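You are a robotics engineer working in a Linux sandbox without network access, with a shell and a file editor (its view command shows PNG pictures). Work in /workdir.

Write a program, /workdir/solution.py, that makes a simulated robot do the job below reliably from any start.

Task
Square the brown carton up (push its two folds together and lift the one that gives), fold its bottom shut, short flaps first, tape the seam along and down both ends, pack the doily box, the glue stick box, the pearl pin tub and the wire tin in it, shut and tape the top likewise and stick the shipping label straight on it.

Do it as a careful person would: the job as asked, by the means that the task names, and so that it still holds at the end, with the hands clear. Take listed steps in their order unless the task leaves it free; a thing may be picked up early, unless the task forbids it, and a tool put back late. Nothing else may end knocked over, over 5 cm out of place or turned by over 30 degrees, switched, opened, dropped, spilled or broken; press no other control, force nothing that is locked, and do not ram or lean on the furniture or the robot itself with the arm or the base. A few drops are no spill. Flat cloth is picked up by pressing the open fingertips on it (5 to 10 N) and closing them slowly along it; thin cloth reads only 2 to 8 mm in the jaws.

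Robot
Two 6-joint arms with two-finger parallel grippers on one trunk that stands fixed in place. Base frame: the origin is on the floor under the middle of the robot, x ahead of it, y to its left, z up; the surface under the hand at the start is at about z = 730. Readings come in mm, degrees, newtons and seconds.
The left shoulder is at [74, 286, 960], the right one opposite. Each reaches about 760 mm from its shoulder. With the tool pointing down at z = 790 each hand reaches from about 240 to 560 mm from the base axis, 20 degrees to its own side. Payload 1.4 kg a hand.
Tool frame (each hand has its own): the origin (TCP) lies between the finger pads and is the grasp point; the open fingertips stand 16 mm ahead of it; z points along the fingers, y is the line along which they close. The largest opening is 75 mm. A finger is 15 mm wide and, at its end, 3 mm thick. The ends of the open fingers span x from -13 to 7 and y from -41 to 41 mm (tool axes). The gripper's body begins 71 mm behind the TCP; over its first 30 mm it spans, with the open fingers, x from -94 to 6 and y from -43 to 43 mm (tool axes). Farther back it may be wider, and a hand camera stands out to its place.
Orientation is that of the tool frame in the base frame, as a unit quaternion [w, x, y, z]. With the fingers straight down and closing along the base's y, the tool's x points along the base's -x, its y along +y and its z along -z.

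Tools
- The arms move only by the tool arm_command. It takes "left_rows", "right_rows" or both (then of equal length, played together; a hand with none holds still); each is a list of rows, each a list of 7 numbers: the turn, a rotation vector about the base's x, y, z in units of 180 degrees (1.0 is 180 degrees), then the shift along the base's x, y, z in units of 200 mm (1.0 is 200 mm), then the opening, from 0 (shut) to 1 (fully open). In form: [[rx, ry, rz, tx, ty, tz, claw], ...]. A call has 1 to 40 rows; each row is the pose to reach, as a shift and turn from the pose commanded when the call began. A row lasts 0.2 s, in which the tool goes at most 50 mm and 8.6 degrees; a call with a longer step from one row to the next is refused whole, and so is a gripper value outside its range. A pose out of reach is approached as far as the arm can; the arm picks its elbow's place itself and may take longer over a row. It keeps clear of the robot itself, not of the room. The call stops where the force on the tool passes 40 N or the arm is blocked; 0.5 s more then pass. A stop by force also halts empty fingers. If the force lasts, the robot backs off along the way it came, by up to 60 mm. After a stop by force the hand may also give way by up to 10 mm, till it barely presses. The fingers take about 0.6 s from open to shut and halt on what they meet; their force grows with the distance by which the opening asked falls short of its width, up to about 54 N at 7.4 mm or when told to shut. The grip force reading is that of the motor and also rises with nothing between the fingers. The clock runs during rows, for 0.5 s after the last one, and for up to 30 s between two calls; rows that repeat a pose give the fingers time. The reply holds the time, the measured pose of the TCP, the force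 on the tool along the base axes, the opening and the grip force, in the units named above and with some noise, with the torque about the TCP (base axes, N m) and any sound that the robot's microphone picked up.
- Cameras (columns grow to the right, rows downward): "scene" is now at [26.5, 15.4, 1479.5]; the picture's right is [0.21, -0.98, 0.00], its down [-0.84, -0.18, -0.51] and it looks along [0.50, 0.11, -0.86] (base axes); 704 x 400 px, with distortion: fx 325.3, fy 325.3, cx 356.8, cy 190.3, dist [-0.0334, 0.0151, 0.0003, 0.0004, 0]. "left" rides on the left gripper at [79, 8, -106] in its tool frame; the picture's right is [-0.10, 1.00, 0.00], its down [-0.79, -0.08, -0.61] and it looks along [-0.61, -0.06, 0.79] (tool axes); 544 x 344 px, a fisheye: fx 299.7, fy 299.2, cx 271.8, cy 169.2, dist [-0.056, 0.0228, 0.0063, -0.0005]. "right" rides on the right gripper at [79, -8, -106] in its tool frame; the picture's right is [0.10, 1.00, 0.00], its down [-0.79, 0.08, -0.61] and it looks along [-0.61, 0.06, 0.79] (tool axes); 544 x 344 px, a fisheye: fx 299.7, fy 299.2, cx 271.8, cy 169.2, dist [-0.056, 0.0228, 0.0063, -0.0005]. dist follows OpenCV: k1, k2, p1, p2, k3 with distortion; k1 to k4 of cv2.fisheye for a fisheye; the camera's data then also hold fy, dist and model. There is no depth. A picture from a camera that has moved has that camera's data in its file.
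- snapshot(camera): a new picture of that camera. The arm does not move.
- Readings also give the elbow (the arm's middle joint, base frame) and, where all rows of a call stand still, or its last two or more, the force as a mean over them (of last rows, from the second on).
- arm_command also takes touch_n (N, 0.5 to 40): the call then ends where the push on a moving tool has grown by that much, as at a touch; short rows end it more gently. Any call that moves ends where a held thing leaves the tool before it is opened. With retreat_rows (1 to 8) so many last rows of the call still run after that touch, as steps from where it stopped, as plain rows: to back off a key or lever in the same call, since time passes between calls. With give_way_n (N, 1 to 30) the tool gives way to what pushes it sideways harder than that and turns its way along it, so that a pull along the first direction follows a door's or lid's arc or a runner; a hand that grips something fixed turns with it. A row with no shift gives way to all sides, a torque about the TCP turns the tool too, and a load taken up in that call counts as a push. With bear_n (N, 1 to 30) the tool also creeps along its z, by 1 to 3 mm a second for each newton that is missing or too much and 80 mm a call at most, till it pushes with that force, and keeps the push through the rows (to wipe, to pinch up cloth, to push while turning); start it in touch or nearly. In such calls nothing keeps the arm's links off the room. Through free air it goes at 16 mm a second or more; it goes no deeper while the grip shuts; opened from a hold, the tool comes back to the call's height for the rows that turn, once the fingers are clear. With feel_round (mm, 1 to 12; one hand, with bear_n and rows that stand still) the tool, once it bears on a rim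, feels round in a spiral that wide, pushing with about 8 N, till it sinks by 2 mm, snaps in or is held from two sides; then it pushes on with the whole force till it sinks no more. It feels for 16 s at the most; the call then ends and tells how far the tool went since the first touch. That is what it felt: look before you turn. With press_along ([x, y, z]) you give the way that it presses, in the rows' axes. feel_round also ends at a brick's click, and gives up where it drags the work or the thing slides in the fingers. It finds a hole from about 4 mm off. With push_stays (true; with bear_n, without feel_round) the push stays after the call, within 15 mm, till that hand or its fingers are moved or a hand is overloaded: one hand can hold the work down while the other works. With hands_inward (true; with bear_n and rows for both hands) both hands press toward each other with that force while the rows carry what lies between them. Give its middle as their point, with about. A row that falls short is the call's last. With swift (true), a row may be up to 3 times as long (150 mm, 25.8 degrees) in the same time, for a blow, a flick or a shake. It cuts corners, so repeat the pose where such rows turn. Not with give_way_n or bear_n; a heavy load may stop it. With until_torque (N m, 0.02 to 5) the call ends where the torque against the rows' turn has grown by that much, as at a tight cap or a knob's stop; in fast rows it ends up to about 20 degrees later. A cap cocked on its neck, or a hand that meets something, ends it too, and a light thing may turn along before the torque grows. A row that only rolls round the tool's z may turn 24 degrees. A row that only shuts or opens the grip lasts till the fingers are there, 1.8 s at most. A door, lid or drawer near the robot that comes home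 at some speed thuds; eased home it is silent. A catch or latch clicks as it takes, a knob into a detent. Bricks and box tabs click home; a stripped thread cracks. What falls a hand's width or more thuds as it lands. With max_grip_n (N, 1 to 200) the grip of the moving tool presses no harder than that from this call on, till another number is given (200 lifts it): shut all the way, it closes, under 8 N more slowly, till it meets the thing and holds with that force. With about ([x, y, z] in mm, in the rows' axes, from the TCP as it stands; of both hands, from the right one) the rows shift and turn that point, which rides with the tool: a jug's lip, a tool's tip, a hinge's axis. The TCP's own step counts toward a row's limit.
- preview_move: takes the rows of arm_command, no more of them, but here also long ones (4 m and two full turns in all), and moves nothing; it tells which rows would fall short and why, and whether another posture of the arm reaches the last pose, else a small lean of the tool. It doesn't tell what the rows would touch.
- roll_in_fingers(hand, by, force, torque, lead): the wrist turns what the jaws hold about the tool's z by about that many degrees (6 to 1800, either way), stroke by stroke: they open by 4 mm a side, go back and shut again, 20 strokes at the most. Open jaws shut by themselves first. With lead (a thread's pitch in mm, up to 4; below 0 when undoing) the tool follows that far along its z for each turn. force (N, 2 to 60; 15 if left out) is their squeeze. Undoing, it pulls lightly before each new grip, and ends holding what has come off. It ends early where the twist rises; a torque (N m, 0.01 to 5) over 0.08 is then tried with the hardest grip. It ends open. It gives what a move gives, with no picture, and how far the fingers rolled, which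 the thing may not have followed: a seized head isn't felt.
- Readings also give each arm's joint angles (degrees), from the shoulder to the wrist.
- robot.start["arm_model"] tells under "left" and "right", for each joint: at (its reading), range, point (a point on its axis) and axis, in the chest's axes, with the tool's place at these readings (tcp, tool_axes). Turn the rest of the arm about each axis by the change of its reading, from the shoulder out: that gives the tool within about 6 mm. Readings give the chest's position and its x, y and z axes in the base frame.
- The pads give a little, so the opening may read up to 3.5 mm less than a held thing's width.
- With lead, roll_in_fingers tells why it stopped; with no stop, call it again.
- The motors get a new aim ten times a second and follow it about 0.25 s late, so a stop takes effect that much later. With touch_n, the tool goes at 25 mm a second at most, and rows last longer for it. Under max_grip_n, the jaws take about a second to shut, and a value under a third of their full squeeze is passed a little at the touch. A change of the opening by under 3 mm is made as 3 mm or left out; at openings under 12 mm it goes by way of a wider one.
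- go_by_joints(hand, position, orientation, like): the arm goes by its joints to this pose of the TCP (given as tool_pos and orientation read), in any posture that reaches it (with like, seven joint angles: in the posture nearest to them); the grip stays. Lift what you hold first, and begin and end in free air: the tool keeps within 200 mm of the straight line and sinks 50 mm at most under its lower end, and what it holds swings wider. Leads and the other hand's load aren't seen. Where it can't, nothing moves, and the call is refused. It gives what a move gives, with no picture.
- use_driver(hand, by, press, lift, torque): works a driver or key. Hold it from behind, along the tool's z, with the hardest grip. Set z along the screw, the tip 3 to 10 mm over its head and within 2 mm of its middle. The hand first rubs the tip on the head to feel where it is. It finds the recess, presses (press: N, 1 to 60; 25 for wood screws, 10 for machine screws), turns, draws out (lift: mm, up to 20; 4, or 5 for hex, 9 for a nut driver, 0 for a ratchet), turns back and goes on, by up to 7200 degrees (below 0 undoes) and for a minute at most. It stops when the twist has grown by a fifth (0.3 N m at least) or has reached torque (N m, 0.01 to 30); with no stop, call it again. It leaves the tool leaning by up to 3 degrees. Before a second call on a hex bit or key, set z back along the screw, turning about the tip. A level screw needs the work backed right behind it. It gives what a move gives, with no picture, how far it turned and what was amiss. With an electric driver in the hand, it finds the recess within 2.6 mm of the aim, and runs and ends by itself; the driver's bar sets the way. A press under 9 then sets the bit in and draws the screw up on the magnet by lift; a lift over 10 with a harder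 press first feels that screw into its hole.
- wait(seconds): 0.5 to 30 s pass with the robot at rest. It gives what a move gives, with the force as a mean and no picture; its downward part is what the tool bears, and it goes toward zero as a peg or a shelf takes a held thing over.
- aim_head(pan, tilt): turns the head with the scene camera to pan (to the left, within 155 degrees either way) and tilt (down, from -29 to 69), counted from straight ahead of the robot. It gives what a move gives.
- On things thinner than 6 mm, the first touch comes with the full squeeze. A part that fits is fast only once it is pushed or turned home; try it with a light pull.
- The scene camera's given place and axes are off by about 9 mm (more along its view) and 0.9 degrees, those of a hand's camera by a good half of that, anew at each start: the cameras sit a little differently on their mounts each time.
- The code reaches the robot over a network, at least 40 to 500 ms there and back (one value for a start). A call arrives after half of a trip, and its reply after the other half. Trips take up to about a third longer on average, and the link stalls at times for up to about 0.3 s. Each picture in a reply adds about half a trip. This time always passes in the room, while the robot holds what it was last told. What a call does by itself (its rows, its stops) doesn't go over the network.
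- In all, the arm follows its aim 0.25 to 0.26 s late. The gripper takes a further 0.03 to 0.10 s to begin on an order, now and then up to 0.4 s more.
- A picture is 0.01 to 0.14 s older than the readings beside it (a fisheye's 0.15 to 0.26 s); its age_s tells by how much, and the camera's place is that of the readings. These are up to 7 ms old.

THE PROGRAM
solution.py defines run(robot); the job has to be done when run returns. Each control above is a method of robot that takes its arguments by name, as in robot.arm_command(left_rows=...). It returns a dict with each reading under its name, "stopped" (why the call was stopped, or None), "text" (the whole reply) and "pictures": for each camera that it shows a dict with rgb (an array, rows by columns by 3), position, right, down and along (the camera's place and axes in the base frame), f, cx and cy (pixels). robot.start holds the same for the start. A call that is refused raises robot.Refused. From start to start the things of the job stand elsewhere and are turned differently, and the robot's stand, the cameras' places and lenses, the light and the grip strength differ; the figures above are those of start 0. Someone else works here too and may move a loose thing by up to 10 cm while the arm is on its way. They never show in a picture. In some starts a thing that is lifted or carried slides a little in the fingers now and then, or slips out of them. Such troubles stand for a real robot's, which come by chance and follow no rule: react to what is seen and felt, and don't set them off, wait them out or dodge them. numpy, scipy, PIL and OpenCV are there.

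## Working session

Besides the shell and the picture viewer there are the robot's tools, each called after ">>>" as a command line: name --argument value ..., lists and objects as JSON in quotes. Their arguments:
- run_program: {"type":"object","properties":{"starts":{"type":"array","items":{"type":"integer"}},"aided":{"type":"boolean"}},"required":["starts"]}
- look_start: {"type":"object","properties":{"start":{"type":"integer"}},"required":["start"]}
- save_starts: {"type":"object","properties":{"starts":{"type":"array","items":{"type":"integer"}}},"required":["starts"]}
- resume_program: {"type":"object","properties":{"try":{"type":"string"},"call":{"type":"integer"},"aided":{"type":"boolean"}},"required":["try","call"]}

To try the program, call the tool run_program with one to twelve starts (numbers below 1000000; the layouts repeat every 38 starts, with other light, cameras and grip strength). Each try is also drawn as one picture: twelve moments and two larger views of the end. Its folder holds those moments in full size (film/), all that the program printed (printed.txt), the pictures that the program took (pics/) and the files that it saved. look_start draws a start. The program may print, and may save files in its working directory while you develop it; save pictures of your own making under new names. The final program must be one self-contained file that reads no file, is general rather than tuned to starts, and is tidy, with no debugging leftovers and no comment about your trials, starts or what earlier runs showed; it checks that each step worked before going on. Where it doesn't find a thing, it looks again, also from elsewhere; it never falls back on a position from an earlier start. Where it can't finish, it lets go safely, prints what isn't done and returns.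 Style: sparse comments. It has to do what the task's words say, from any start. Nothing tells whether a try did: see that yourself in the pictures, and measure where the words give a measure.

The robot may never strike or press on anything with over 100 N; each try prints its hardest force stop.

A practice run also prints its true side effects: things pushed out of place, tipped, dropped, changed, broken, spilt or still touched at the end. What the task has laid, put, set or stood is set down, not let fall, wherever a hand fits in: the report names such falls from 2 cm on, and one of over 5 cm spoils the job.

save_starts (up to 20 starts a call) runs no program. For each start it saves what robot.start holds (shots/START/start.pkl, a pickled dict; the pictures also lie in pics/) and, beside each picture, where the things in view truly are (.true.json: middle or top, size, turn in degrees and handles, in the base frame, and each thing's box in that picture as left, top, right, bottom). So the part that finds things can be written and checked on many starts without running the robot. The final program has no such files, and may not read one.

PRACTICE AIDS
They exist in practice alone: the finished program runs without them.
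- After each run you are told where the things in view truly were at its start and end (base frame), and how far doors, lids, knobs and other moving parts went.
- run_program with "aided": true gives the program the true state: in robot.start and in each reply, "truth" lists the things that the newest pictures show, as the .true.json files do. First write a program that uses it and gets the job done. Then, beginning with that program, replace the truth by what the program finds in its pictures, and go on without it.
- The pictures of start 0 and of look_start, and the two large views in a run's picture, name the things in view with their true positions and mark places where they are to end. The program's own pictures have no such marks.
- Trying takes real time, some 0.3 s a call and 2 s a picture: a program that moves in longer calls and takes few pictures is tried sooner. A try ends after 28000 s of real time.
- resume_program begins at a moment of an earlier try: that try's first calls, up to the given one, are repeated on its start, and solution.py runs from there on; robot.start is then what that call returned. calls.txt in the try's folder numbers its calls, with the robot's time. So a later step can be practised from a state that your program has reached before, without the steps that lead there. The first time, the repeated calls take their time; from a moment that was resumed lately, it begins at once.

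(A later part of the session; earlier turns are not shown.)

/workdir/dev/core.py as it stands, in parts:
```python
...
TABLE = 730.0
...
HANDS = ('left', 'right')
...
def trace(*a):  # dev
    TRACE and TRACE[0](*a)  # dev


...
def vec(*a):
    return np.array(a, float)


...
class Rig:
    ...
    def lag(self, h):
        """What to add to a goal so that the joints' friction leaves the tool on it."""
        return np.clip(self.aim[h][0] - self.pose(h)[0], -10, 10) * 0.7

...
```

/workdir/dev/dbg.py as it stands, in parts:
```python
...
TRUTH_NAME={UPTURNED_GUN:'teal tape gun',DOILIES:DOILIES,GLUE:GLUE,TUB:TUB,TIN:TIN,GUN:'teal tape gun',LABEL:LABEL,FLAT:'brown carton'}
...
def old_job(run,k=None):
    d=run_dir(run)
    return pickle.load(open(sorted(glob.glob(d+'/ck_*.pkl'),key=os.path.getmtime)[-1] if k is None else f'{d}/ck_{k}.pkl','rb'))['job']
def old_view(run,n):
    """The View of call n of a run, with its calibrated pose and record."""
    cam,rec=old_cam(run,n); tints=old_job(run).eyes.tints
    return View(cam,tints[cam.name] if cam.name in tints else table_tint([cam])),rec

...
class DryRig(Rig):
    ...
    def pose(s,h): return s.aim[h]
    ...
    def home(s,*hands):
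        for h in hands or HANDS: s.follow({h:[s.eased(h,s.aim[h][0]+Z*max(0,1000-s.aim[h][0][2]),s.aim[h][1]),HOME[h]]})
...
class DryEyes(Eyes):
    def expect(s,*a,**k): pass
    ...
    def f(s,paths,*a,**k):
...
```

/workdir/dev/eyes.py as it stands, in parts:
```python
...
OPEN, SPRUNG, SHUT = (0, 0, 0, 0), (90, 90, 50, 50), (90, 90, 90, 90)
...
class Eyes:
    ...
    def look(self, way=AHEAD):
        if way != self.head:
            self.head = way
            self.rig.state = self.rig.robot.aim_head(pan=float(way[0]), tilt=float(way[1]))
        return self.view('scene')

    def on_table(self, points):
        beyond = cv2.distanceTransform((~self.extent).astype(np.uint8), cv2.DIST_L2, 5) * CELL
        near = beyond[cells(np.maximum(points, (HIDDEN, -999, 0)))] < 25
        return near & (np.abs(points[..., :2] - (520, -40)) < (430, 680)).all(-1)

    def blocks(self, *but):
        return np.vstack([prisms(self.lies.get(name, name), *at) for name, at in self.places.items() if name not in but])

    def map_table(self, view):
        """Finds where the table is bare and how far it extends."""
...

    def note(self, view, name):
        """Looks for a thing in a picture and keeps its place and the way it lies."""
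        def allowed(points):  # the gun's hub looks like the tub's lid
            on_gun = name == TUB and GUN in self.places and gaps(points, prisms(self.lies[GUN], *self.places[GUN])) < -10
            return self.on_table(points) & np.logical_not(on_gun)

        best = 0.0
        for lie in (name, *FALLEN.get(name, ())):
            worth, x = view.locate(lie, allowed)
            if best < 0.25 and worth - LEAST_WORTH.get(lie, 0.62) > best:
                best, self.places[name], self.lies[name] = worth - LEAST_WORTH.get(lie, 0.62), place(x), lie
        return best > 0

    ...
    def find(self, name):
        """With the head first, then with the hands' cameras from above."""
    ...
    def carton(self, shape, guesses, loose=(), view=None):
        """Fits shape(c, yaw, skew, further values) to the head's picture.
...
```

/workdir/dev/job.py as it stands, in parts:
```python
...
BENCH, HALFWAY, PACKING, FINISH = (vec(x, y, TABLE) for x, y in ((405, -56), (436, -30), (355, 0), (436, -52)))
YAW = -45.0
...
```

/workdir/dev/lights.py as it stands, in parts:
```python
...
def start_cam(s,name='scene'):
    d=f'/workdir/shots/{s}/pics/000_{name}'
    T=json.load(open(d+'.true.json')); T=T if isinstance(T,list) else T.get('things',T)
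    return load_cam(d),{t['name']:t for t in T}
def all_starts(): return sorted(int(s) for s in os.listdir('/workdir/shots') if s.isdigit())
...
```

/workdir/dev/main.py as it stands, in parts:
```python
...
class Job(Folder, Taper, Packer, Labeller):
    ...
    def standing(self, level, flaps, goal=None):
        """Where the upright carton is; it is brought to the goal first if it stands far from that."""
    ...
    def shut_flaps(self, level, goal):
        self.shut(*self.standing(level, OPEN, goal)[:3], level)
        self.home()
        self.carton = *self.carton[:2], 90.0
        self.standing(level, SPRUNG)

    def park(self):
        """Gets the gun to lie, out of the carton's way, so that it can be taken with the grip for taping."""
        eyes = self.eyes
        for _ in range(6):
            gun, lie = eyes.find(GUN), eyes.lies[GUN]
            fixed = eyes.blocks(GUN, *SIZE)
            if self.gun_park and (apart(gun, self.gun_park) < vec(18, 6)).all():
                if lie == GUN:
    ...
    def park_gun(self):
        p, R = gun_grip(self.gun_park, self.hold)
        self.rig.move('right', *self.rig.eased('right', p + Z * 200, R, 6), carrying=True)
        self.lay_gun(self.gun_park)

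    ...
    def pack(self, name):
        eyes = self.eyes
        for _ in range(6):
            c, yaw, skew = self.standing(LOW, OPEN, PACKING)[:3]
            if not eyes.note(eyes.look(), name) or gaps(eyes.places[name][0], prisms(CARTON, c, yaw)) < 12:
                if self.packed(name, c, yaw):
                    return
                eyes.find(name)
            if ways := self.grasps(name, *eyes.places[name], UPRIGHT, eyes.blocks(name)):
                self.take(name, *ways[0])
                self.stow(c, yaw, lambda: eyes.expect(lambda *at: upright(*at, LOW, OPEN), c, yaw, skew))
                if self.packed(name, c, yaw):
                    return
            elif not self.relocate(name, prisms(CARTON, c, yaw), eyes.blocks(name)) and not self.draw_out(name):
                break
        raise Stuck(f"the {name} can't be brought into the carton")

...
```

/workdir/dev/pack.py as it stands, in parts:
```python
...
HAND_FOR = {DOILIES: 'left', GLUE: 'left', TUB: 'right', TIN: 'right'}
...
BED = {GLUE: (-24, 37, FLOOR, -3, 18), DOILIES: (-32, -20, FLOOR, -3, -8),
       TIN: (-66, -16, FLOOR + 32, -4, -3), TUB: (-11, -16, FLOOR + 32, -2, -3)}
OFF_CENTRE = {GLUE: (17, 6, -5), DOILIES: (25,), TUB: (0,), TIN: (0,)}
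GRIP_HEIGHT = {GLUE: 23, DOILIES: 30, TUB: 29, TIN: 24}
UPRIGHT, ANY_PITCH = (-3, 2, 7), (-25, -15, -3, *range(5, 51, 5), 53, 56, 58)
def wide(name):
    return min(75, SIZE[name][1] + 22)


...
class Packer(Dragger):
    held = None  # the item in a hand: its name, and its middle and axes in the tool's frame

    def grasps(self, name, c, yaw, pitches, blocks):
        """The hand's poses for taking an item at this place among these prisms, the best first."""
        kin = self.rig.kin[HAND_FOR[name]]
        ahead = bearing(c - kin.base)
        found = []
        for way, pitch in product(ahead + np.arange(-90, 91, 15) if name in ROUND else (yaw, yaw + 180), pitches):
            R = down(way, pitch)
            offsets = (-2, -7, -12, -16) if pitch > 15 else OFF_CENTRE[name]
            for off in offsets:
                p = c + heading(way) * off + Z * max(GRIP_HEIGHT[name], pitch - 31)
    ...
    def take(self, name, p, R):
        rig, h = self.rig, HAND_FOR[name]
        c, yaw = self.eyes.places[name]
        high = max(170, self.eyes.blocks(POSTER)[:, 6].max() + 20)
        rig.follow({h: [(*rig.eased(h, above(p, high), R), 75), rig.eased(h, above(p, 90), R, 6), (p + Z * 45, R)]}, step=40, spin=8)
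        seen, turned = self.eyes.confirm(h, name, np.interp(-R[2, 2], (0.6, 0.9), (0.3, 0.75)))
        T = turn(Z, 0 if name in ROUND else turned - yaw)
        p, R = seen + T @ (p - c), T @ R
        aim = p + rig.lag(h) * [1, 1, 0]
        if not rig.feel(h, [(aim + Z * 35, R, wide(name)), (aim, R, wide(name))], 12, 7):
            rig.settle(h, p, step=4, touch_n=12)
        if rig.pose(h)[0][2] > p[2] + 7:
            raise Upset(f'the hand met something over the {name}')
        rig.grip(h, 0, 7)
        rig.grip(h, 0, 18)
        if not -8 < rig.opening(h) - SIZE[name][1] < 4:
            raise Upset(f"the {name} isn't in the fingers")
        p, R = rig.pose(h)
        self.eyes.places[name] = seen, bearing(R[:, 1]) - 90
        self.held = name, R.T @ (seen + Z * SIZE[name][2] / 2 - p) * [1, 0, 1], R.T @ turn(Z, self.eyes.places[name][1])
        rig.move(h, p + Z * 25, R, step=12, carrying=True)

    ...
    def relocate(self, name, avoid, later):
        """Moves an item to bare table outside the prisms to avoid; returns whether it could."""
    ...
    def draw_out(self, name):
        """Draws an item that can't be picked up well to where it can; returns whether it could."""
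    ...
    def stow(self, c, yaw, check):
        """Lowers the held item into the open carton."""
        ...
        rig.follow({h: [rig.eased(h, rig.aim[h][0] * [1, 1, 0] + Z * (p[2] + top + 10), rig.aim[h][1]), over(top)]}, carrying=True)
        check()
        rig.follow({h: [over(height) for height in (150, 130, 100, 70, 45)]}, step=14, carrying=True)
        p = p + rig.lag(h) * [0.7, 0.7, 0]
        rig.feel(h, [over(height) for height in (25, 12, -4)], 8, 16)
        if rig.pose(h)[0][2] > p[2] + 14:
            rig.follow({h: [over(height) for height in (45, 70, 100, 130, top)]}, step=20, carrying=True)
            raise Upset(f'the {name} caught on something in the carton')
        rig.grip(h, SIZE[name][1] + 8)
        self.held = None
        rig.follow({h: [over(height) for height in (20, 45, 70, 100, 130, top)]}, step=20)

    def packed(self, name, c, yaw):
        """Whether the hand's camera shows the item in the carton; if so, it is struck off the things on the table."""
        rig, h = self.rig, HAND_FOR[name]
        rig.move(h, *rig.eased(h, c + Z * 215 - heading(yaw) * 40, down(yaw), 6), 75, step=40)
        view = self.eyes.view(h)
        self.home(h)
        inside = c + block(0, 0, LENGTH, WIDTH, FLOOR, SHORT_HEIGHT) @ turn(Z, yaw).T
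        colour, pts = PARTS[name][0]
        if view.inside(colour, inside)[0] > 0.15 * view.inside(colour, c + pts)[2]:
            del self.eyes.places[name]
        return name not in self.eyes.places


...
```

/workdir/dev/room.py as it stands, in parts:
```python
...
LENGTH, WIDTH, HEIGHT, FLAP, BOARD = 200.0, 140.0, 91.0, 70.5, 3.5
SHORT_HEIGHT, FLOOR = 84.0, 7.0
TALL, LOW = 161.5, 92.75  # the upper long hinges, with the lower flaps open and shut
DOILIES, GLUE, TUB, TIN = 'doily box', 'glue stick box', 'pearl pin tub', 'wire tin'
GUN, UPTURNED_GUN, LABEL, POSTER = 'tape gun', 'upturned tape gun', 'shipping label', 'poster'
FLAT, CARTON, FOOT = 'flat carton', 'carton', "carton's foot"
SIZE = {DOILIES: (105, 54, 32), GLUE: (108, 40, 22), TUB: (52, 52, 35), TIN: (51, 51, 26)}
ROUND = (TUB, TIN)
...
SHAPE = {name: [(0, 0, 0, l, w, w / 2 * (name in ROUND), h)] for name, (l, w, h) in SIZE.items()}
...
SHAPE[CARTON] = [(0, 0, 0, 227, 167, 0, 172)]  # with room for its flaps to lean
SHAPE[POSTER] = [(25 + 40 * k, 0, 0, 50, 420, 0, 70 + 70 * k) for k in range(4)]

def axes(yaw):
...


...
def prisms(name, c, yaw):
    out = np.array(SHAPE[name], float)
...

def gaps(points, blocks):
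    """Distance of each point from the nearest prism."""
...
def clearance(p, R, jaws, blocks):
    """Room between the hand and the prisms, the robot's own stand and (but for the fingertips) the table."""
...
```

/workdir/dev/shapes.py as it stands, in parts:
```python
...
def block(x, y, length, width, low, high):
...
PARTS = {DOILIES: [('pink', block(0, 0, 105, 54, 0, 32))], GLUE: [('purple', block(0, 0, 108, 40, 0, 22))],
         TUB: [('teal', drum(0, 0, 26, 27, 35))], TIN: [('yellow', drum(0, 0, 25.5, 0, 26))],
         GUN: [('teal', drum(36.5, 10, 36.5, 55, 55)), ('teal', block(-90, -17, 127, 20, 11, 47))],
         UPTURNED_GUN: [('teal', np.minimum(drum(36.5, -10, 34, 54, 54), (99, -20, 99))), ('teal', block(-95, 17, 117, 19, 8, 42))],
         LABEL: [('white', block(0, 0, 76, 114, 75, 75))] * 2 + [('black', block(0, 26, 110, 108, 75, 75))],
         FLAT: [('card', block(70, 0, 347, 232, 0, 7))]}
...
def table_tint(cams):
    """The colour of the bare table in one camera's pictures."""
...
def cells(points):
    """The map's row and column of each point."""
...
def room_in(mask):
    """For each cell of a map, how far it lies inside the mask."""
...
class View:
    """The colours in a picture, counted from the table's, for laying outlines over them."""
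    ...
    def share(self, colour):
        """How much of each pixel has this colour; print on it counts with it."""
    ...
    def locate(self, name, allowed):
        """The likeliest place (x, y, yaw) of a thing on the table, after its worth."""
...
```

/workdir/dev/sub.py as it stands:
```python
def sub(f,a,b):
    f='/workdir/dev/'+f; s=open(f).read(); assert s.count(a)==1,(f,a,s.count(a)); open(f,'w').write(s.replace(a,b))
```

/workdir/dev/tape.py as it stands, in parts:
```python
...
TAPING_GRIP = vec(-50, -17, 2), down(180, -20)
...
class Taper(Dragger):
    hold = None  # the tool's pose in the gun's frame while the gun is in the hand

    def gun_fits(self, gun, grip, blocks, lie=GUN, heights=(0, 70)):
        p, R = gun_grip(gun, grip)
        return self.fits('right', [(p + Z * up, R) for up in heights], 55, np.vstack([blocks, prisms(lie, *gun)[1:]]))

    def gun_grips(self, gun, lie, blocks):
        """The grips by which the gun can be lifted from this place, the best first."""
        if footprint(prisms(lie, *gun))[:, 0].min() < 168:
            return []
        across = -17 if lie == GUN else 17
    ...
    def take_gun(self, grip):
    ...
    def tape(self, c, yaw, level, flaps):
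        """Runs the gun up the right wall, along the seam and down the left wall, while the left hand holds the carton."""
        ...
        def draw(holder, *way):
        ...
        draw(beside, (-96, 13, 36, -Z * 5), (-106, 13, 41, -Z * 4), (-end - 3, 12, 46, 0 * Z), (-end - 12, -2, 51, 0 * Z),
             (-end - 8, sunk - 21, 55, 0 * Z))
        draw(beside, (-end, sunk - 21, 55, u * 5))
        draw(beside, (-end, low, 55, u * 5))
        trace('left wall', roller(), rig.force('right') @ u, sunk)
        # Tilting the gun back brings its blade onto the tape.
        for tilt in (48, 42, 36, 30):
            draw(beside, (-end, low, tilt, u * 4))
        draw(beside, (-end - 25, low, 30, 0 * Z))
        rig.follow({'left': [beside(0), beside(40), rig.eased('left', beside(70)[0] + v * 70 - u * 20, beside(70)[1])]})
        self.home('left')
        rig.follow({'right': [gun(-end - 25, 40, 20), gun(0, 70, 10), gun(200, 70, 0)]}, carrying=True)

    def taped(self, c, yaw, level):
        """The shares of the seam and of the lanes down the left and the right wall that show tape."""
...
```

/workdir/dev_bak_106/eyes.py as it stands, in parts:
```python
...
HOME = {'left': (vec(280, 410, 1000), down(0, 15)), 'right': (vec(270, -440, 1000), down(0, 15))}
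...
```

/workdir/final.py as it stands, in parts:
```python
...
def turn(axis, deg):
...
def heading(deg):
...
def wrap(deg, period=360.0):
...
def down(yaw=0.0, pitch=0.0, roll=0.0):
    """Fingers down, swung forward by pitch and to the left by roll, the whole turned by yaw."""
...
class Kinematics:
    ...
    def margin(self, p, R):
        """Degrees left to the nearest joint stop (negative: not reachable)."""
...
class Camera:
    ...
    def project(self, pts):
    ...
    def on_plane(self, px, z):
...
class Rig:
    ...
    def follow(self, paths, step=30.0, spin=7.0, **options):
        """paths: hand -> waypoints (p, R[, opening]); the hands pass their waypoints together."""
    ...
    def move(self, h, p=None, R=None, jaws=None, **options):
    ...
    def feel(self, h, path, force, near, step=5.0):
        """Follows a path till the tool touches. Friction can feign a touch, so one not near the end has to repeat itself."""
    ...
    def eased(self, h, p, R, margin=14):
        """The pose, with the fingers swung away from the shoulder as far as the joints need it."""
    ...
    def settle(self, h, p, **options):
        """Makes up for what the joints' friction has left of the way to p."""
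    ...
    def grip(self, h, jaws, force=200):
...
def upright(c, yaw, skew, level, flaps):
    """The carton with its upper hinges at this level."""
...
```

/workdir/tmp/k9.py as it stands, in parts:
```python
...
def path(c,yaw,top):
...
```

```bash
cd /workdir/dev; cat > /tmp/t5.py <<'E'
import sys; sys.path.insert(0,'/workdir/dev')
from lights import *
def one(s):
    cam,T=start_cam(s); eyes=Eyes(None); eyes.tints['scene']=table_tint([cam]); view=View(cam,eyes.tints['scene']); eyes.map_table(view)
    inside=room_in(eyes.extent); o={}
    for n in (LABEL,GUN,*SIZE):
        t=T.get(TRUTH_NAME[n])
        o[n]=inside[cells(vec(*t['centre']))] if t else -1
    return s,o,T[LABEL]['centre'][:2] if LABEL in T else None
from multiprocessing import Pool
R=Pool(2).map(one,all_starts())
for n in (LABEL,GUN,*SIZE):
    a=sorted((round(float(o[n])),s) for s,o,_ in R); print(n,a[:10])
E
python3 /tmp/t5.py; cat job.py
```

```text
shipping label [(0, 6), (0, 27), (0, 1036), (0, 2003), (0, 2044), (0, 2060), (0, 2065), (0, 2098), (11, 2096), (24, 1091)]
tape gun [(-1, 13), (-1, 18), (-1, 23), (-1, 30), (-1, 1036), (-1, 2001), (-1, 2006), (-1, 2007), (-1, 2020), (-1, 2027)]
doily box [(0, 1036), (0, 2065), (28, 0), (29, 2090), (40, 2014), (40, 2052), (64, 27), (64, 2003), (64, 2041), (64, 2079)]
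glue stick box [(-1, 2055), (0, 1), (0, 3), (0, 1036), (0, 2060), (0, 2065), (0, 2098), (4, 37), (4, 2015), (4, 2089)]
pearl pin tub [(0, 2065), (44, 1091), (45, 2027), (72, 27), (76, 2003), (77, 23), (84, 2079), (93, 2042), (97, 1036), (108, 28)]
wire tin [(0, 2027), (0, 2065), (12, 23), (34, 1091), (34, 2093), (39, 2017), (44, 27), (50, 14), (62, 2055), (66, 2003)]
from eyes import *

SIDE = {'left': -1, 'right': 1}
SQUARING = vec(380, -20, TABLE), -88.0
# Where the carton stands for its bottom, halfway through its turn, for packing and for its top.
BENCH, HALFWAY, PACKING, FINISH = (vec(x, y, TABLE) for x, y in ((405, -56), (436, -30), (355, 0), (436, -52)))
YAW = -45.0
DRAG_JAWS = 24


def fold_poses(c, yaw, gap):
    """Fingertips at the flat carton's two folds."""
    u = heading(yaw)
    return {'left': (c - u * (LENGTH / 2 + 11 + gap), down(yaw + 90, 0, -35)),
            'right': (c + u * (LENGTH / 2 + WIDTH + 11 + gap), down(yaw + 90, 0, 30))}


def clamp_poses(middle, yaw, swing, gap):
    """Fingertips on the end walls: the hands' poses and the tips' places."""
    u = heading(yaw)
    T = turn(u, swing)
    R = {'left': T @ turn(u, -50) @ down(yaw + 90, 0, -30), 'right': T @ down(yaw, -8)}
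    tip = {h: middle + u * SIDE[h] * (LENGTH / 2 + BOARD + gap) for h in HANDS}
    return {h: (tip[h] - R[h] @ corner, R[h], tip[h]) for h, corner in (('left', vec(0, -3, 16)), ('right', vec(7, 0, 16)))}


def under(poses, height):
    """Prisms under those parts of the hands that come lower than this."""
    balls = hand_balls(10)
    return np.array([(x, y, 0, 2 * r, 2 * r, r, 99) for p, R, *_ in poses
                     for (x, y, z), r in zip(p + balls[:, :3] @ R.T, balls[:, 3]) if z - r < TABLE + height + 8]).reshape(-1, 7)


def squaring_zone(c, yaw, height):
    return np.vstack([prisms(FLAT, c, yaw), under([(p + Z * 16, R) for p, R in fold_poses(c, yaw, 24).values()], height)])


def turning_zone():
    v = heading(YAW + 90)
    return np.vstack([prisms(FOOT, c, YAW) for c in (BENCH, HALFWAY + v * 5, HALFWAY - v * 40, PACKING, FINISH)])


class Hands:
    def __init__(self, rig, eyes):
        self.rig, self.eyes, self.home = rig, eyes, rig.home

    def press(self, h, p, R, force, at=None):
        return self.rig.kin[h].pressing(p, R, force, at)

    def touch_down(self, h, depth=45):
        """Lowers a hand until it touches; returns the TCP's place there."""
        p, R = self.rig.aim[h]
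        self.rig.feel(h, [(p - Z * depth, R)], 6, 30, 4)
        return self.rig.pose(h)[0]

    def bear(self, h, force):
        """Raises or lowers a hand that rests on something till it presses about so hard; returns by how much."""
        total = 0.0
        for _ in range(6):
            self.rig.wait(0.5)
            step = float(np.clip((self.rig.force(h)[2] - force) / 3.5, -3, 4))
            if abs(step) < 0.8:
                break
            self.rig.shift(h, Z * step)
            total += step
        return total

    def arrive(self, goals, height=55):
        self.rig.follow({h: [(*self.rig.eased(h, p + Z * height, R), jaws), (p + Z * 25, R), (p, R)]
                         for h, (p, R, jaws) in goals.items()})


class Dragger(Hands):
    def fits(self, h, poses, jaws, blocks):
        """How well a hand can take these poses among these prisms; not at all if below 0."""
        margin = min(self.rig.kin[h].margin(*pose) for pose in poses) - 4
        if margin < 0:
            return margin
        room = min(clearance(*pose, jaws, blocks) for pose in poses) - 3
        return room if room < 0 else min(margin, 14) + 2 * min(room, 12)

    def drag_plan(self, name, top, good, blocks):
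        """The shortest way to draw a thing, with fingertips on this point of it, to a place for which good(c, yaw) holds."""
        eyes = self.eyes
        c, yaw = eyes.places[name]
        body = footprint(prisms(eyes.lies[name], c, yaw), 30)
        tight = min(gaps(body, blocks).min(), 10) - 3
        inside = room_in(eyes.extent)

        def fit(h, R, way):
            return self.fits(h, [(top + by - R[:, 2] * 16, R) for by in way], DRAG_JAWS, blocks)

        postures = [(abs(pitch) + 2 * abs(roll) + abs(way) / 4 + np.linalg.norm(top - self.rig.kin[h].base) / 10, h,
                     down(bearing(top - self.rig.kin[h].base) + way, pitch, roll))
                    for h, way, pitch, roll in product(HANDS, range(-90, 91, 30), (-35, -20, 0, 20, 35, 50, 60), (-25, 0, 25))]
        postures = [(h, R) for _, h, R in sorted(postures, key=lambda k: k[0]) if fit(h, R, (0 * Z, Z * 30)) >= 0]
        for far, way in product(range(60, 341, 40), range(0, 360, 20)):
            path = np.outer(np.linspace(0, far, far // 30 + 1), heading(way))
            if (inside[cells(top + path[-1])] > 45 and gaps(body + path[:, None], blocks).min() > tight
                    and good(c + path[-1], yaw) and good(c + path[-1] * (1 - 25 / far), yaw)):
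                for h, R in postures:
                    if fit(h, R, path[::-1]) >= 0:
                        return h, R, top, path[-1]
        return None

    def drag(self, name, h, R, top, by):
        rig = self.rig
        p = top - R[:, 2] * 16
        rig.follow({h: [(*rig.eased(h, above(p, 200), R), 75), rig.eased(h, above(p, 80), R, 4)]}, step=40, spin=8)
        c = self.eyes.places[name][0]
        p = p + self.eyes.confirm(h, name, 0.4)[0] - c
        rig.move(h, p + Z * 28, R, DRAG_JAWS)
        rig.shift(h, rig.lag(h) * [1, 1, 0])
        p = self.touch_down(h)
        rig.move(h, *self.press(h, p, R, -Z * 10))
        p[2] += self.bear(h, 10)
        pull = unit(by) * 5
        rig.follow({h: [self.press(h, p + by * t, R, pull * share - Z * 10) for t, share in ((0, 1), (0.5, 1), (1, 1), (1, 0))]}, step=10)
        rig.move(h, rig.pose(h)[0] + Z * 10, R)
        rig.rise(h, 90)


class Folder(Hands):
    snagged = half_shut = False

    def slide_flat(self, c, yaw, goal, goal_yaw):
        rig = self.rig
        R = {h: down((yaw + goal_yaw) / 4 + 45, 0, SIDE[h] * 20) for h in HANDS}
        along = {'left': -45, 'right': 185}
        u, v = axes(yaw)
        across = {h: float(np.clip((300 - (c + u * along[h])[0]) / v[0], 10, 90)) for h in HANDS}

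        def spot(h, t):
            u, v = axes(yaw + (goal_yaw - yaw) * t)
            return c + (goal - c) * t + u * along[h] + v * across[h]

        rig.follow({h: [(*rig.eased(h, spot(h, 0) + Z * 150, R[h]), 0), (spot(h, 0) + Z * 48, R[h])] for h in HANDS}, step=40)
        self.eyes.expect(lying, c, yaw, 2, 20)
        z = {h: self.touch_down(h)[2] - TABLE for h in HANDS}
        paths = {h: [] for h in HANDS}
        for t in [0, 0, *np.linspace(0, 1, 14), 1]:
            for h in HANDS:
                way = spot(h, 1) - spot(h, 0)
                drag = 2.5 * min(1, t * 4) * way / max(15, np.linalg.norm(way))
                paths[h].append(self.press(h, spot(h, t) + Z * z[h], R[h], drag - Z * 5))
        rig.follow(paths)
        rig.follow({h: [(rig.pose(h)[0] + Z * dz, R[h]) for dz in (0, 30)] for h in HANDS})

    def square_up(self, c, yaw):
        """Pushes the folds together, and the one that rises over till the carton stays square."""
        rig = self.rig
        u = heading(yaw)
        R = {h: pose[1] for h, pose in fold_poses(c, yaw, 0).items()}
        jaws = {'left': 0, 'right': 10}

        def beside(h, gap, up):
            return fold_poses(c, yaw, gap)[h][0] + Z * up

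        rig.follow({h: [(*rig.eased(h, beside(h, 24, 110), R[h]), jaws[h]), (beside(h, 24, 38), R[h])] for h in HANDS}, step=40)
        self.eyes.expect(lying, c, yaw, 2)
        z = {h: self.touch_down(h)[2] - TABLE for h in HANDS}
        way = ((26, 3, 0, 0), (24, 3, 0, 0), (4, 3, 0, 0), (0, 1, 2, 0), (0, 0, 4, 1.5), (0, 0, 7, 2.5), (0, 0, 9, 2.5))
        rig.follow({h: [self.press(h, beside(h, gap, z[h] + up), R[h], -u * SIDE[h] * push - Z * weight)
                        for gap, up, push, weight in way] for h in HANDS}, step=6)
        a, b = (rig.pose(h)[0] for h in HANDS)
        hinge = b - WIDTH * tilted(u, Z, 2)

        def arc(plan):
            push = [f * tilted(u, Z, 0.6 * (t - 2)) for t, f in plan]
            rig.follow({'left': [self.press('left', a, R['left'], u * np.dot(f, u) - Z * 2.5) for f in push],
                        'right': [self.press('right', hinge + WIDTH * tilted(u, Z, t), R['right'], -f)
                                  for (t, _), f in zip(plan, push)]})

        arc([(2, 13), (3, 16), (5, 17), (8, 17), (12, 17), (16, 16), (20, 15), (25, 14), (30, 12), (35, 11), (40, 10)])
        if np.dot(rig.pose('right')[0] - rig.pose('left')[0] - (b - a), u) > -15:
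            raise Upset("the carton's fold didn't rise")
        arc([(t, np.interp(t, (40, 60, 90), (10, 7, 5))) for t in range(45, 91, 5)])
        hinge += u * np.dot(rig.pose('left')[0] - a, u) + Z * self.bear('right', 6)
        a = rig.pose('left')[0]
        rig.follow({'left': [(a - u * back + Z * up, R['left']) for back, up in ((12, 8), (35, 80), (170, 200))]})
        rig.follow({'right': [self.press('right', hinge + WIDTH * tilted(u, Z, t), R['right'], -Z * 3) for t in range(94, 135, 4)]})
        rig.wait(1)
        rig.follow({'right': [(hinge + WIDTH * tilted(u, Z, t) + 4 * tilted(u, Z, t - 90), R['right']) for t in range(130, 79, -5)]})
        rig.shift('right', Z * 60 + u * 30)

    def stand_up(self, c, yaw, level, goal, check):
        """Lifts the lying carton by its near upper flap and stands it on its far end, with the upper hinges at this level."""
        rig = self.rig
        start = c + heading(yaw + 90) * (level - HEIGHT / 2)
        end = goal - heading(YAW + 90) * (WIDTH / 2 + BOARD)

        def hold(tilt, slack=0, lift=0, back=0):
            u, v = axes(np.interp(tilt, (30, 85), (yaw, YAW)))
            edge = start + (end - start) * np.interp(tilt, (28, 65), (0, 1)) + Z * lift
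            T = turn(u, -tilt)
            p = edge + T @ (-v * (level + 41) + Z * (WIDTH + 1.5 * BOARD) - u * 15)
            z = -T @ tilted(-v, Z, slack)
            R = frame(tilted(z, u, 24 if level == TALL else 44), np.cross(u, z))
            return p - R[:, 2] * back, R

        p, R = hold(0, 30, 0, 75)
        rig.follow({'left': [(p + Z * 60, R, 75), (p, R)]})
        check()
        rig.move('left', *hold(0, 30))
        rig.follow({'left': [(*hold(30 * k, 30 - 30 * k), 75 - 75 * k) for k in np.linspace(0, 1, 9)]}, max_grip_n=30)
        rig.grip('left', 0, 30)
        rig.follow({'left': [hold(t, 0, np.interp(t, (30, 35, 60, 90), (15, 25, 40, 50))) for t in range(30, 91, 5)]},
                   step=20, spin=5, carrying=True)
        self.touch_down('left', 70)
        rig.grip('left', 50)
        rig.shift('left', Z * 55 - heading(YAW) * 30)

    def fold(self, h, hinge, inward, posture, last, holder, long=False, twist=0.0):
        """Pushes a flap round its hinge with a fingertip; posture(tip, deg) gives the hand's pose for that."""
        rig = self.rig
        lag = 0.0
        held, was = rig.aim[holder], rig.pose(holder)[0]
        for stage in ((-15, -5, 3, 10, 16, 22, 28), (35, 45), (*range(55, last, 12), last)):
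            paths = {h: [], holder: []}
            for deg in stage:
                if long:
                    tip = inward * 49 * math.sin(math.radians(deg)) + Z * np.interp(deg, (25, 45, 60, 90), (48, 37, 27, 1))
                else:
                    tip = np.interp(deg, (0, 65, 120), (52, 51, 48)) * tilted(Z, inward, deg)
                strength = np.interp(deg, (-5, 25, 60), (0, 9, 8) if long else (0, 6, 5))
                force = strength * tilted(inward, -Z, min(deg + (0 if long else 15), 90))
                p, R, jaws = posture(hinge + tip - 2 * tilted(inward, -Z, deg), deg)
                paths[h].append((*self.press(h, p + inward * lag * np.interp(deg, (45, 90), (1, 0.3)), R, force), jaws))
                turned = turn(Z, np.interp(deg, (3, 22), (0, twist))) @ held[1]
                paths[holder].append(self.press(holder, held[0], turned, -force * [1, 1, 0], p))
            rig.follow(paths, step=12)
            lag += np.dot(p - rig.pose(h)[0] + rig.pose(holder)[0] - was, inward)
            trace('fold', h, long, deg, round(lag), rig.pose(holder)[0] - was, rig.force(h))
            if deg < last and lag > 27:
                self.snagged = True
                raise Upset("a flap doesn't give way")

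    def crease_right(self, c, yaw, skew, level):
        """Creases the right short flap against its wall, so that it stays down by itself, and takes hold of the near long one."""
        rig = self.rig
        u, v = axes(yaw)
        short = {h: c + Z * (level - BOARD) + u * SIDE[h] * (LENGTH + BOARD) / 2 for h in HANDS}
        R, across = down(yaw + 90, 25, 6), down(yaw, 15)

        def astride_end(inward, up, jaws):
            return short['right'] - u * inward + Z * up - R[:, 2] * 16 - R[:, 1] * jaws / 2, R, jaws

        first = {'right': astride_end(-28, 46, 70), 'left': (short['left'] + 45 * tilted(Z, -u, 6), down(yaw + skew, 20, -6), 70)}
        rig.follow({h: [(*rig.eased(h, p + Z * 70, turned), jaws)] for h, (p, turned, jaws) in first.items()}, step=40)
        self.eyes.expect(lambda *at: upright(*at, level, OPEN), c, yaw, skew)
        self.arrive({h: first[h] for h in HANDS if h == 'left' or not self.snagged})
        rig.grip('left', 0)
        if self.snagged:  # long flaps that lean inward bar the short one's way
            tips = [c + u * 70 + v * aside + Z * (level + up) for aside, up in ((0, 115), (0, 44), (88, 40), (-88, 40), (0, 44), (0, 115))]
            rig.follow({'right': [(*rig.eased('right', tip - R[:, 2] * 16, R, 6), 0) for tip in tips]}, step=20)
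            self.arrive({'right': first['right']}, 70)
        self.fold('right', short['right'], -u, lambda tip, deg: (tip - R[:, 2] * 16 + u * 38, R, 70), 110, 'left', twist=90 - skew)
        rig.follow({'right': [astride_end(36, -32, 50), astride_end(26, -38, 34), astride_end(16, -38, 18)]}, step=6, max_grip_n=200)
        rig.wait(1.5)
        rig.follow({'right': [astride_end(*k) for k in ((26, -38, 36), (38, -28, 56), (44, -8, 70), (44, 25, 70), (30, 95, 70))]}, step=14)
        self.arrive({'right': (c + Z * (level + 45) - v * (WIDTH + BOARD) / 2 + u * 62, across, 70)})
        rig.grip('right', 0)
        rig.grip('left', 40)
        rig.rise('left', 55)

    def shut(self, c, yaw, skew, level):
        """Folds the four upper flaps, whose long hinges are at this level, short flaps first."""
        rig = self.rig
        u, v = axes(yaw)
        short = c + Z * (level - BOARD) - u * (LENGTH + BOARD) / 2
        if not self.half_shut:
            self.crease_right(c, yaw, skew, level)

        # The left hand straddles the far long flap: one finger folds the short flap, the other will back the carton.
        def astride_side(tip, deg):
            R = down(yaw, np.interp(deg, (30, 80), (35, 12)))
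            return tip - R[:, 2] * 16 - R[:, 0] * np.interp(deg, (30, 80), (-8, 4)) + v * 50, R, 62

        self.arrive({'left': astride_side(short - u * 25 + Z * 48, 0)})
        self.fold('left', short, u, astride_side, 92, 'right')
        rig.grip('right', 40)
        rig.rise('right', 60)

        along = float(np.clip(np.dot(rig.pose('left')[0] - c, u), -65, -30))
        near, far = (c + Z * level + v * side * (WIDTH + BOARD) / 2 + u * along for side in (-1, 1))

        def corner(tip, deg):
            R = down(yaw, 0, 45)
            return tip - R[:, 2] * 16 - R[:, 1] * 37.5, R, 75

        rig.move('right', *corner(near - v * 45 + u * 80 + Z * 115, 0))
        self.arrive({'right': corner(near - v * 32 + Z * 48, 0)}, 30)
        self.fold('right', near, v, corner, 90, 'left', long=True)
        self.half_shut = True
        rig.move('right', *self.press('right', *rig.pose('right'), -Z * 12 + v))
        far = far + v * np.clip(np.dot(rig.pose('left')[0] - far, v) + 29, 0, 25)
        trace('far', np.dot(far - c, v) - (WIDTH + BOARD) / 2)

        def closed(tip, deg):
            R = down(yaw, 40)
            return tip - R[:, 2] * 16 - R[:, 0] * 4 - v * 2, R, 0

        p, held = rig.pose('left')
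        rig.follow({'left': [(p, held), (p + Z * 25, down(yaw, 20)), (p + Z * 55, down(yaw, 35)),
                             (far + Z * 105 + v * 10, down(yaw, 45), 62),
                             closed(far + v * 38 + Z * 90, 0), closed(far + v * 34 + Z * 48, 0)]}, step=20)
        self.fold('left', far, -v, closed, 90, 'right', long=True)
        rig.wait(2)
        self.half_shut = self.snagged = False
        rig.follow({'left': [closed(far - v * back + Z * up, 0) for back, up in ((40, 25), (20, 55), (-10, 120))],
                    'right': [corner(near + v * back + Z * up, 0) for back, up in ((40, 25), (20, 55), (-10, 120))]}, step=14)

    def carry(self, way, check):
        """Clamps the end walls between both hands and leads them along a way of (middle, yaw, swing)."""
        rig = self.rig

        def clamp(at, gap=0.0, push=0.0, up=0.0):
            poses = clamp_poses(at[0] + Z * up, *at[1:], gap)
            return {h: (*self.press(h, p, R, -heading(at[1]) * SIDE[h] * push, tip), 0) for h, (p, R, tip) in poses.items()}

        def go(*poses, **options):
            rig.follow({h: [p[h] for p in poses] for h in HANDS}, **options)

        def clear(at, up):
            return {h: (*rig.eased(h, *pose[:2]), pose[2]) for h, pose in clamp(at, 26, 0, up).items()}

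        first, last = way[0], way[-1]
        go(clear(first, 170), step=40)
        check()
        go(clear(first, 70), clamp(first, 18), step=35)
        go(clamp(first, 0, 2.5), clamp(first, 0, 9), step=6)
        go(*(clamp(at, 0, 9) for at in way), step=12, spin=5)
        go(clamp(last, 0, 4), clamp(last), clamp(last, 20), step=8)
        go(clear(last, 70), clear(last, 170), step=35)

    def slide(self, c, yaw, goal, height, check):
        """Pushes the carton over the table, clamped at this height."""
        def swing(at):
            return np.interp(at[0], (300, 400), (12, 35))

        way = [(c + (goal - c) * t + Z * height, yaw + (YAW - yaw) * t) for t in np.linspace(0, 1, 9)]
        self.carry([(at, way_yaw, swing(at)) for at, way_yaw in way], check)

    def tip(self, c, yaw, check):
        """A quarter turn away from the robot: most of it in the air, the rest over the carton's lower edge."""
        # The axis lies nearer than the centre of mass, so that the weight helps.
        nearer, before = 42, 105
        after, v = WIDTH / 2 + BOARD + nearer, heading(YAW + 90)
        reach, goal = math.hypot(before, after), HALFWAY - v * 20
        start, end = c - heading(yaw + 90) * nearer, goal - v * after * 0.4
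        way = [(start + (end - start) * t + Z * np.interp(t, (0, 0.1, 0.5), (before, before + 25, reach + 8)),
                yaw + (YAW - yaw) * t, 70 - 64 * t) for t in np.linspace(0, 1, 11)]
        way += [(goal - v * after * back + Z * up, YAW, 6)
                for back, up in ((0.33, 0.94 * reach), (0.16, 0.85 * reach), (0, after + 4), (0, after - 5))]
        self.carry(way, check)
```

```bash
cd /workdir; cp -r dev dev_bak_133; cd dev; cat > /tmp/e1.py <<'E'
import sys; sys.path.insert(0,'/workdir/dev')
from sub import sub
sub('eyes.py','''    def note(self, view, name):
        """Looks for a thing in a picture and keeps its place and the way it lies."""
        def allowed(points):  # the gun's hub looks like the tub's lid
            on_gun = name == TUB and GUN in self.places and gaps(points, prisms(self.lies[GUN], *self.places[GUN])) < -10
            return self.on_table(points) & np.logical_not(on_gun)
''','''    def note(self, view, name):
        """Looks for a thing in a picture and keeps its place and the way it lies."""
        def allowed(points):
            if name == TUB and GUN in self.places:  # the gun's hub looks like the tub's lid
                return self.on_table(points) & (gaps(points, prisms(self.lies[GUN], *self.places[GUN])) > -10)
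            if name == LABEL:  # and white between the black fingers like the label
                hands = view.cam.on_plane(view.cam.project([p for p, _ in self.rig.aim.values()]), TABLE + 75)
                return self.on_table(points) & (np.linalg.norm(points[..., None, :2] - hands[:, :2], axis=-1).min(-1) > 110)
            return self.on_table(points)
''')
sub('tape.py','''    hold = None  # the tool's pose in the gun's frame while the gun is in the hand
''','''    hold = None  # the tool's pose in the gun's frame while the gun is in the hand
    cut = None  # the level of the seam whose tape was cut off last
''')
sub('tape.py','''        draw(beside, (-end - 25, low, 30, 0 * Z))
''','''        draw(beside, (-end - 25, low, 30, 0 * Z))
        self.cut = level
''')
sub('main.py','''        self.standing(level, SPRUNG)
        self.park()
        c, yaw, _, flaps, _ = self.standing(level, SPRUNG, goal)
        self.take_gun(TAPING_GRIP)
        self.tape(c, yaw, level, flaps)
        self.park_gun()
        self.home()
        if min(self.taped(*self.standing(level, SHUT)[:2], level)) < 0.75:
''','''        self.standing(level, SHUT if self.cut == level else SPRUNG)
        self.park()
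        if self.cut != level:
            c, yaw, _, flaps, _ = self.standing(level, SPRUNG, goal)
            self.take_gun(TAPING_GRIP)
            self.tape(c, yaw, level, flaps)
            self.park_gun()
            self.home()
        if min(self.taped(*self.standing(level, SHUT)[:2], level)) < 0.75:
            self.cut = None
''')
sub('pack.py','''        p, R = seen + T @ (p - c), T @ R
        aim = p + rig.lag(h) * [1, 1, 0]
        if not rig.feel(h, [(aim + Z * 35, R, wide(name)), (aim, R, wide(name))], 12, 7):
            rig.settle(h, p, step=4, touch_n=12)
        if rig.pose(h)[0][2] > p[2] + 7:
''','''        self.pick(name, seen, seen + T @ (p - c), T @ R, 7)

    def pick(self, name, seen, p, R, slack):
        """From just above this pose, closes the hand on an item and lifts it."""
        rig, h = self.rig, HAND_FOR[name]
        aim = p + rig.lag(h) * [1, 1, 0]
        if not rig.feel(h, [(aim + Z * 35, R, wide(name)), (aim, R, wide(name))], 12, 7):
            rig.settle(h, p, step=4, touch_n=12)
        if rig.pose(h)[0][2] > p[2] + slack:
''')
sub('pack.py','''        rig.grip(h, SIZE[name][1] + 8)
        self.held = None
''','''        rig.grip(h, SIZE[name][1] + 8)
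        self.held, self.stowed = None, name
''')
sub('pack.py','''    held = None  # the item in a hand: its name, and its middle and axes in the tool's frame
''','''    held = None  # the item in a hand: its name, and its middle and axes in the tool's frame
    stowed = None  # the item last set down in the carton
    retrievals = 0
''')
sub('pack.py','''    def packed(self, name, c, yaw):
        """Whether the hand's camera shows the item in the carton; if so, it is struck off the things on the table."""
        rig, h = self.rig, HAND_FOR[name]
        rig.move(h, *rig.eased(h, c + Z * 215 - heading(yaw) * 40, down(yaw), 6), 75, step=40)
        view = self.eyes.view(h)
        self.home(h)
        inside = c + block(0, 0, LENGTH, WIDTH, FLOOR, SHORT_HEIGHT) @ turn(Z, yaw).T
        colour, pts = PARTS[name][0]
        if view.inside(colour, inside)[0] > 0.15 * view.inside(colour, c + pts)[2]:
            del self.eyes.places[name]
        return name not in self.eyes.places
''','''    def look_in(self, h, c, yaw):
        self.rig.move(h, *self.rig.eased(h, c + Z * 215 - heading(yaw) * 40, down(yaw), 6), 75, step=40)
        return self.eyes.view(h)

    def packed(self, name, c, yaw):
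        """Whether the hand's camera shows the item in the carton."""
        view = self.look_in(HAND_FOR[name], c, yaw)
        self.home()
        inside = c + block(0, 0, LENGTH, WIDTH, FLOOR, SHORT_HEIGHT) @ turn(Z, yaw).T
        colour, pts = PARTS[name][0]
        return view.inside(colour, inside)[0] > 0.15 * view.inside(colour, c + pts)[2]

    def retrieve(self, name, c, yaw):
        """Takes up again an item that has fallen into the carton; returns whether it could."""
        rig, h = self.rig, HAND_FOR[name]
        self.retrievals += 1
        view, found = self.look_in(h, c, yaw), []
        lens = view.cam.p
        for bed in FLOOR + vec(0, 22, 32)[:1 if name == GLUE else 3]:
            view.cam.p = lens - Z * bed
            found.append((*view.locate(name, lambda at: gaps(at, prisms(FOOT, c, yaw)) < 0), bed))
        worth, x, bed = max(found, key=lambda f: f[0] - f[2] / 400)
        seen, walls, ways = vec(*x[:2], TABLE + bed), prisms(WALLS, c, yaw), []
        for way, pitch, roll, off in product(yaw + np.arange(-30, 211, 15) if name in ROUND else (x[2], x[2] + 180),
                                             range(-24, 25, 8), range(-18, 19, 6), (0,) if name in ROUND else range(-36, 37, 12)):
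            p, R = seen + heading(way) * off + Z * GRIP_HEIGHT[name], down(way, pitch, roll)
            if abs(wrap(way - yaw)) < 90 and min(rig.kin[h].margin(p + Z * up, R) for up in (0, 100)) > 3:
                room = min(clearance(p + Z * up, R, wide(name), walls) for up in (0, 40, 80, 120))
                ways.append((min(room, 8) - (abs(pitch) + abs(roll) + abs(off - OFF_CENTRE[name][0]) / 4) / 8, room, p, R))
        _, room, p, R = max(ways, key=lambda w: w[0], default=(0, -99, 0, 0))
        trace('retrieve', worth, x, bed, room, p, R[:, 2] if ways else 0)
        if worth < 0.4 or room < -3 or self.retrievals > 5:
            self.home()
            return False
        rig.follow({h: [(*rig.eased(h, p + Z * 170, R, 4), wide(name)), (p + Z * 100, R), (p + Z * 45, R)]}, step=14)
        self.pick(name, seen, p, R, 16)
        return True
''')
sub('room.py','''FLAT, CARTON, FOOT = 'flat carton', 'carton', "carton's foot"
''','''FLAT, CARTON, FOOT, WALLS = 'flat carton', 'carton', "carton's foot", "carton's walls"
''')
sub('room.py','''SHAPE[POSTER] =''','''SHAPE[WALLS] = [wall for side in (-1, 1) for out, height in ((2, LOW), (10, 160))
                for wall in ((side * (100 + out), 0, 0, 4, 160, 0, height), (0, side * (70 + out), 0, 220, 4, 0, height))]
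SHAPE[POSTER] =''')
sub('main.py','''            if not eyes.note(eyes.look(), name) or gaps(eyes.places[name][0], prisms(CARTON, c, yaw)) < 12:
                if self.packed(name, c, yaw):
                    return
                eyes.find(name)
            if ways := self.grasps(name, *eyes.places[name], UPRIGHT, eyes.blocks(name)):
                self.take(name, *ways[0])
                self.stow(c, yaw, lambda: eyes.expect(lambda *at: upright(*at, LOW, OPEN), c, yaw, skew))
                if self.packed(name, c, yaw):
                    return
            elif not self.relocate(name, prisms(CARTON, c, yaw), eyes.blocks(name)) and not self.draw_out(name):
                break
''','''            beside = eyes.note(eyes.look(), name) and gaps(eyes.places[name][0], prisms(CARTON, c, yaw)) > 12
            if not beside and self.packed(name, c, yaw):
                if self.stowed == name or not self.retrieve(name, c, yaw):
                    return eyes.places.pop(name)
            elif ways := self.grasps(name, *(eyes.places[name] if beside else eyes.find(name)), UPRIGHT, eyes.blocks(name)):
                self.take(name, *ways[0])
            elif self.relocate(name, prisms(CARTON, c, yaw), eyes.blocks(name)) or self.draw_out(name):
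                continue
            else:
                break
            self.stow(c, yaw, partial(eyes.expect, lambda *at: upright(*at, LOW, OPEN), c, yaw, skew))
            if self.packed(name, c, yaw):
                return eyes.places.pop(name)
''')
E
python3 /tmp/e1.py; cat > /tmp/t6.py <<'E'
import sys; sys.path.insert(0,'/workdir/dev')
from dbg import *
c,yaw=PACKING,YAW; u,v=axes(yaw); walls=prisms(WALLS,c,yaw)
for name,(along,across,bed,pitch,roll) in BED.items():
    R=turn(u,roll)@down(yaw,pitch); p=c+u*(along+OFF_CENTRE[name][0])+v*across+Z*(bed+GRIP_HEIGHT[name])
    print(name,[round(clearance(p+Z*up,R,wide(name),walls)) for up in (0,40,80,120)])
v,rec=old_view('133_4035',521); job=old_job('133_4035'); e=job.eyes
print(job.rig.aim)
for h in HANDS: job.rig.aim[h]=HOME[h]
print(e.note(v,LABEL),e.places[LABEL],rec['truth'][LABEL]['centre'])
E
python3 /tmp/t6.py; grep "^==" /workdir/runs/133_start4041/log.txt | cut -c1-60;  grep "INJECTED" /workdir/runs/133_start40{41,37}/log.txt | cut -c1-200
```

```text
glue stick box [-5, -5, 3, 3]
doily box [-3, 3, 5, 13]
wire tin [5, 6, 13, 20]
pearl pin tub [4, 5, 12, 21]
{'left': (array([ 280.,  410., 1000.]), array([[-1. ,  0. ,  0.3],
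       [ 0. ,  1. , -0. ],
       [-0.3, -0. , -1. ]])), 'right': (array([ 270., -440., 1000.]), array([[-1. ,  0. ,  0.3],
       [ 0. ,  1. ,  0. ],
       [-0.3,  0. , -1. ]]))}
True (array([  87.8, -444.9,  730. ]), -17.6875) [496.0, 265.0, 805.0]
== 0 finding the things call 0 t0 | c[412, -67, 732] y-62 t0
== 1 squaring the carton up call 66 t84 | c[412, -67, 732] y
== 2 standing the carton up call 112 t182 | c[380, -23, 732]
== 3 folding the bottom shut call 125 t210 | c[348, -93, 846
== 4 getting the tape gun ready call 162 t283 | c[360, -108,
== 5 taping the bottom call 218 t385 | c[360, -108, 846] y-4
== 6 turning the carton over call 354 t653 | c[359, -113, 84
== 7 packing the glue stick box call 378 t708 | c[406, 52, 7
== 8 packing the doily box call 403 t750 | c[406, 52, 777] y
/workdir/runs/133_start4041/log.txt:!! #235 Upset INJECTED drop row 16/29 at [ 571. -272. 1101.] tape:179<tape_seam:190 tape:179<tape_seam:190
/workdir/runs/133_start4041/log.txt:!! #391 Upset INJECTED drop row 3/13 at [362.   3. 888.] stow:178<pack:235 stow:178<pack:235
/workdir/runs/133_start4041/log.txt:!! #438 Upset INJECTED drop row 2/3 at [305. 326. 785.] take:71<pack:234 take:71<pack:234
/workdir/runs/133_start4037/log.txt:!! #268 Upset INJECTED drop row 9/10 at [ 431. -443.  793.] lay_gun:134<park_gun:183 lay_gun:134<park_gun:183
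/workdir/runs/133_start4037/log.txt:!! #408 Upset INJECTED drop row 9/13 at [352.  -4. 830.] stow:178<pack:235 stow:178<pack:235
/workdir/runs/133_start4037/log.txt:!! #433 Upset INJECTED drop row 9/11 at [314.  31. 843.] stow:178<pack:235 stow:178<pack:235
```

```bash
cd /workdir/dev; cat > /tmp/t6.py <<'E'
import sys; sys.path.insert(0,'/workdir/dev')
from dbg import *
v,rec=old_view('133_4035',521); job=old_job('133_4035'); e=job.eyes
t=rec['truth'][LABEL]; c=vec(*t['centre'][:2],TABLE); print(e.on_table(c), t['yaw'], v.level)
near=lambda p: np.linalg.norm(p[...,:2]-c[:2],axis=-1)<50
print(v.locate(LABEL,near))
a=np.vstack([v.cam.rgb[...,::-1],cv2.cvtColor((v.share('white')*255).astype(np.uint8),cv2.COLOR_GRAY2BGR)])
cv2.imwrite('/workdir/tmp/a.png',a)
E
python3 /tmp/t6.py
```

```text
True -85.0 185.0
(np.float64(0.5985717689363296), array([501.4, 267.8, -87.3]))
```

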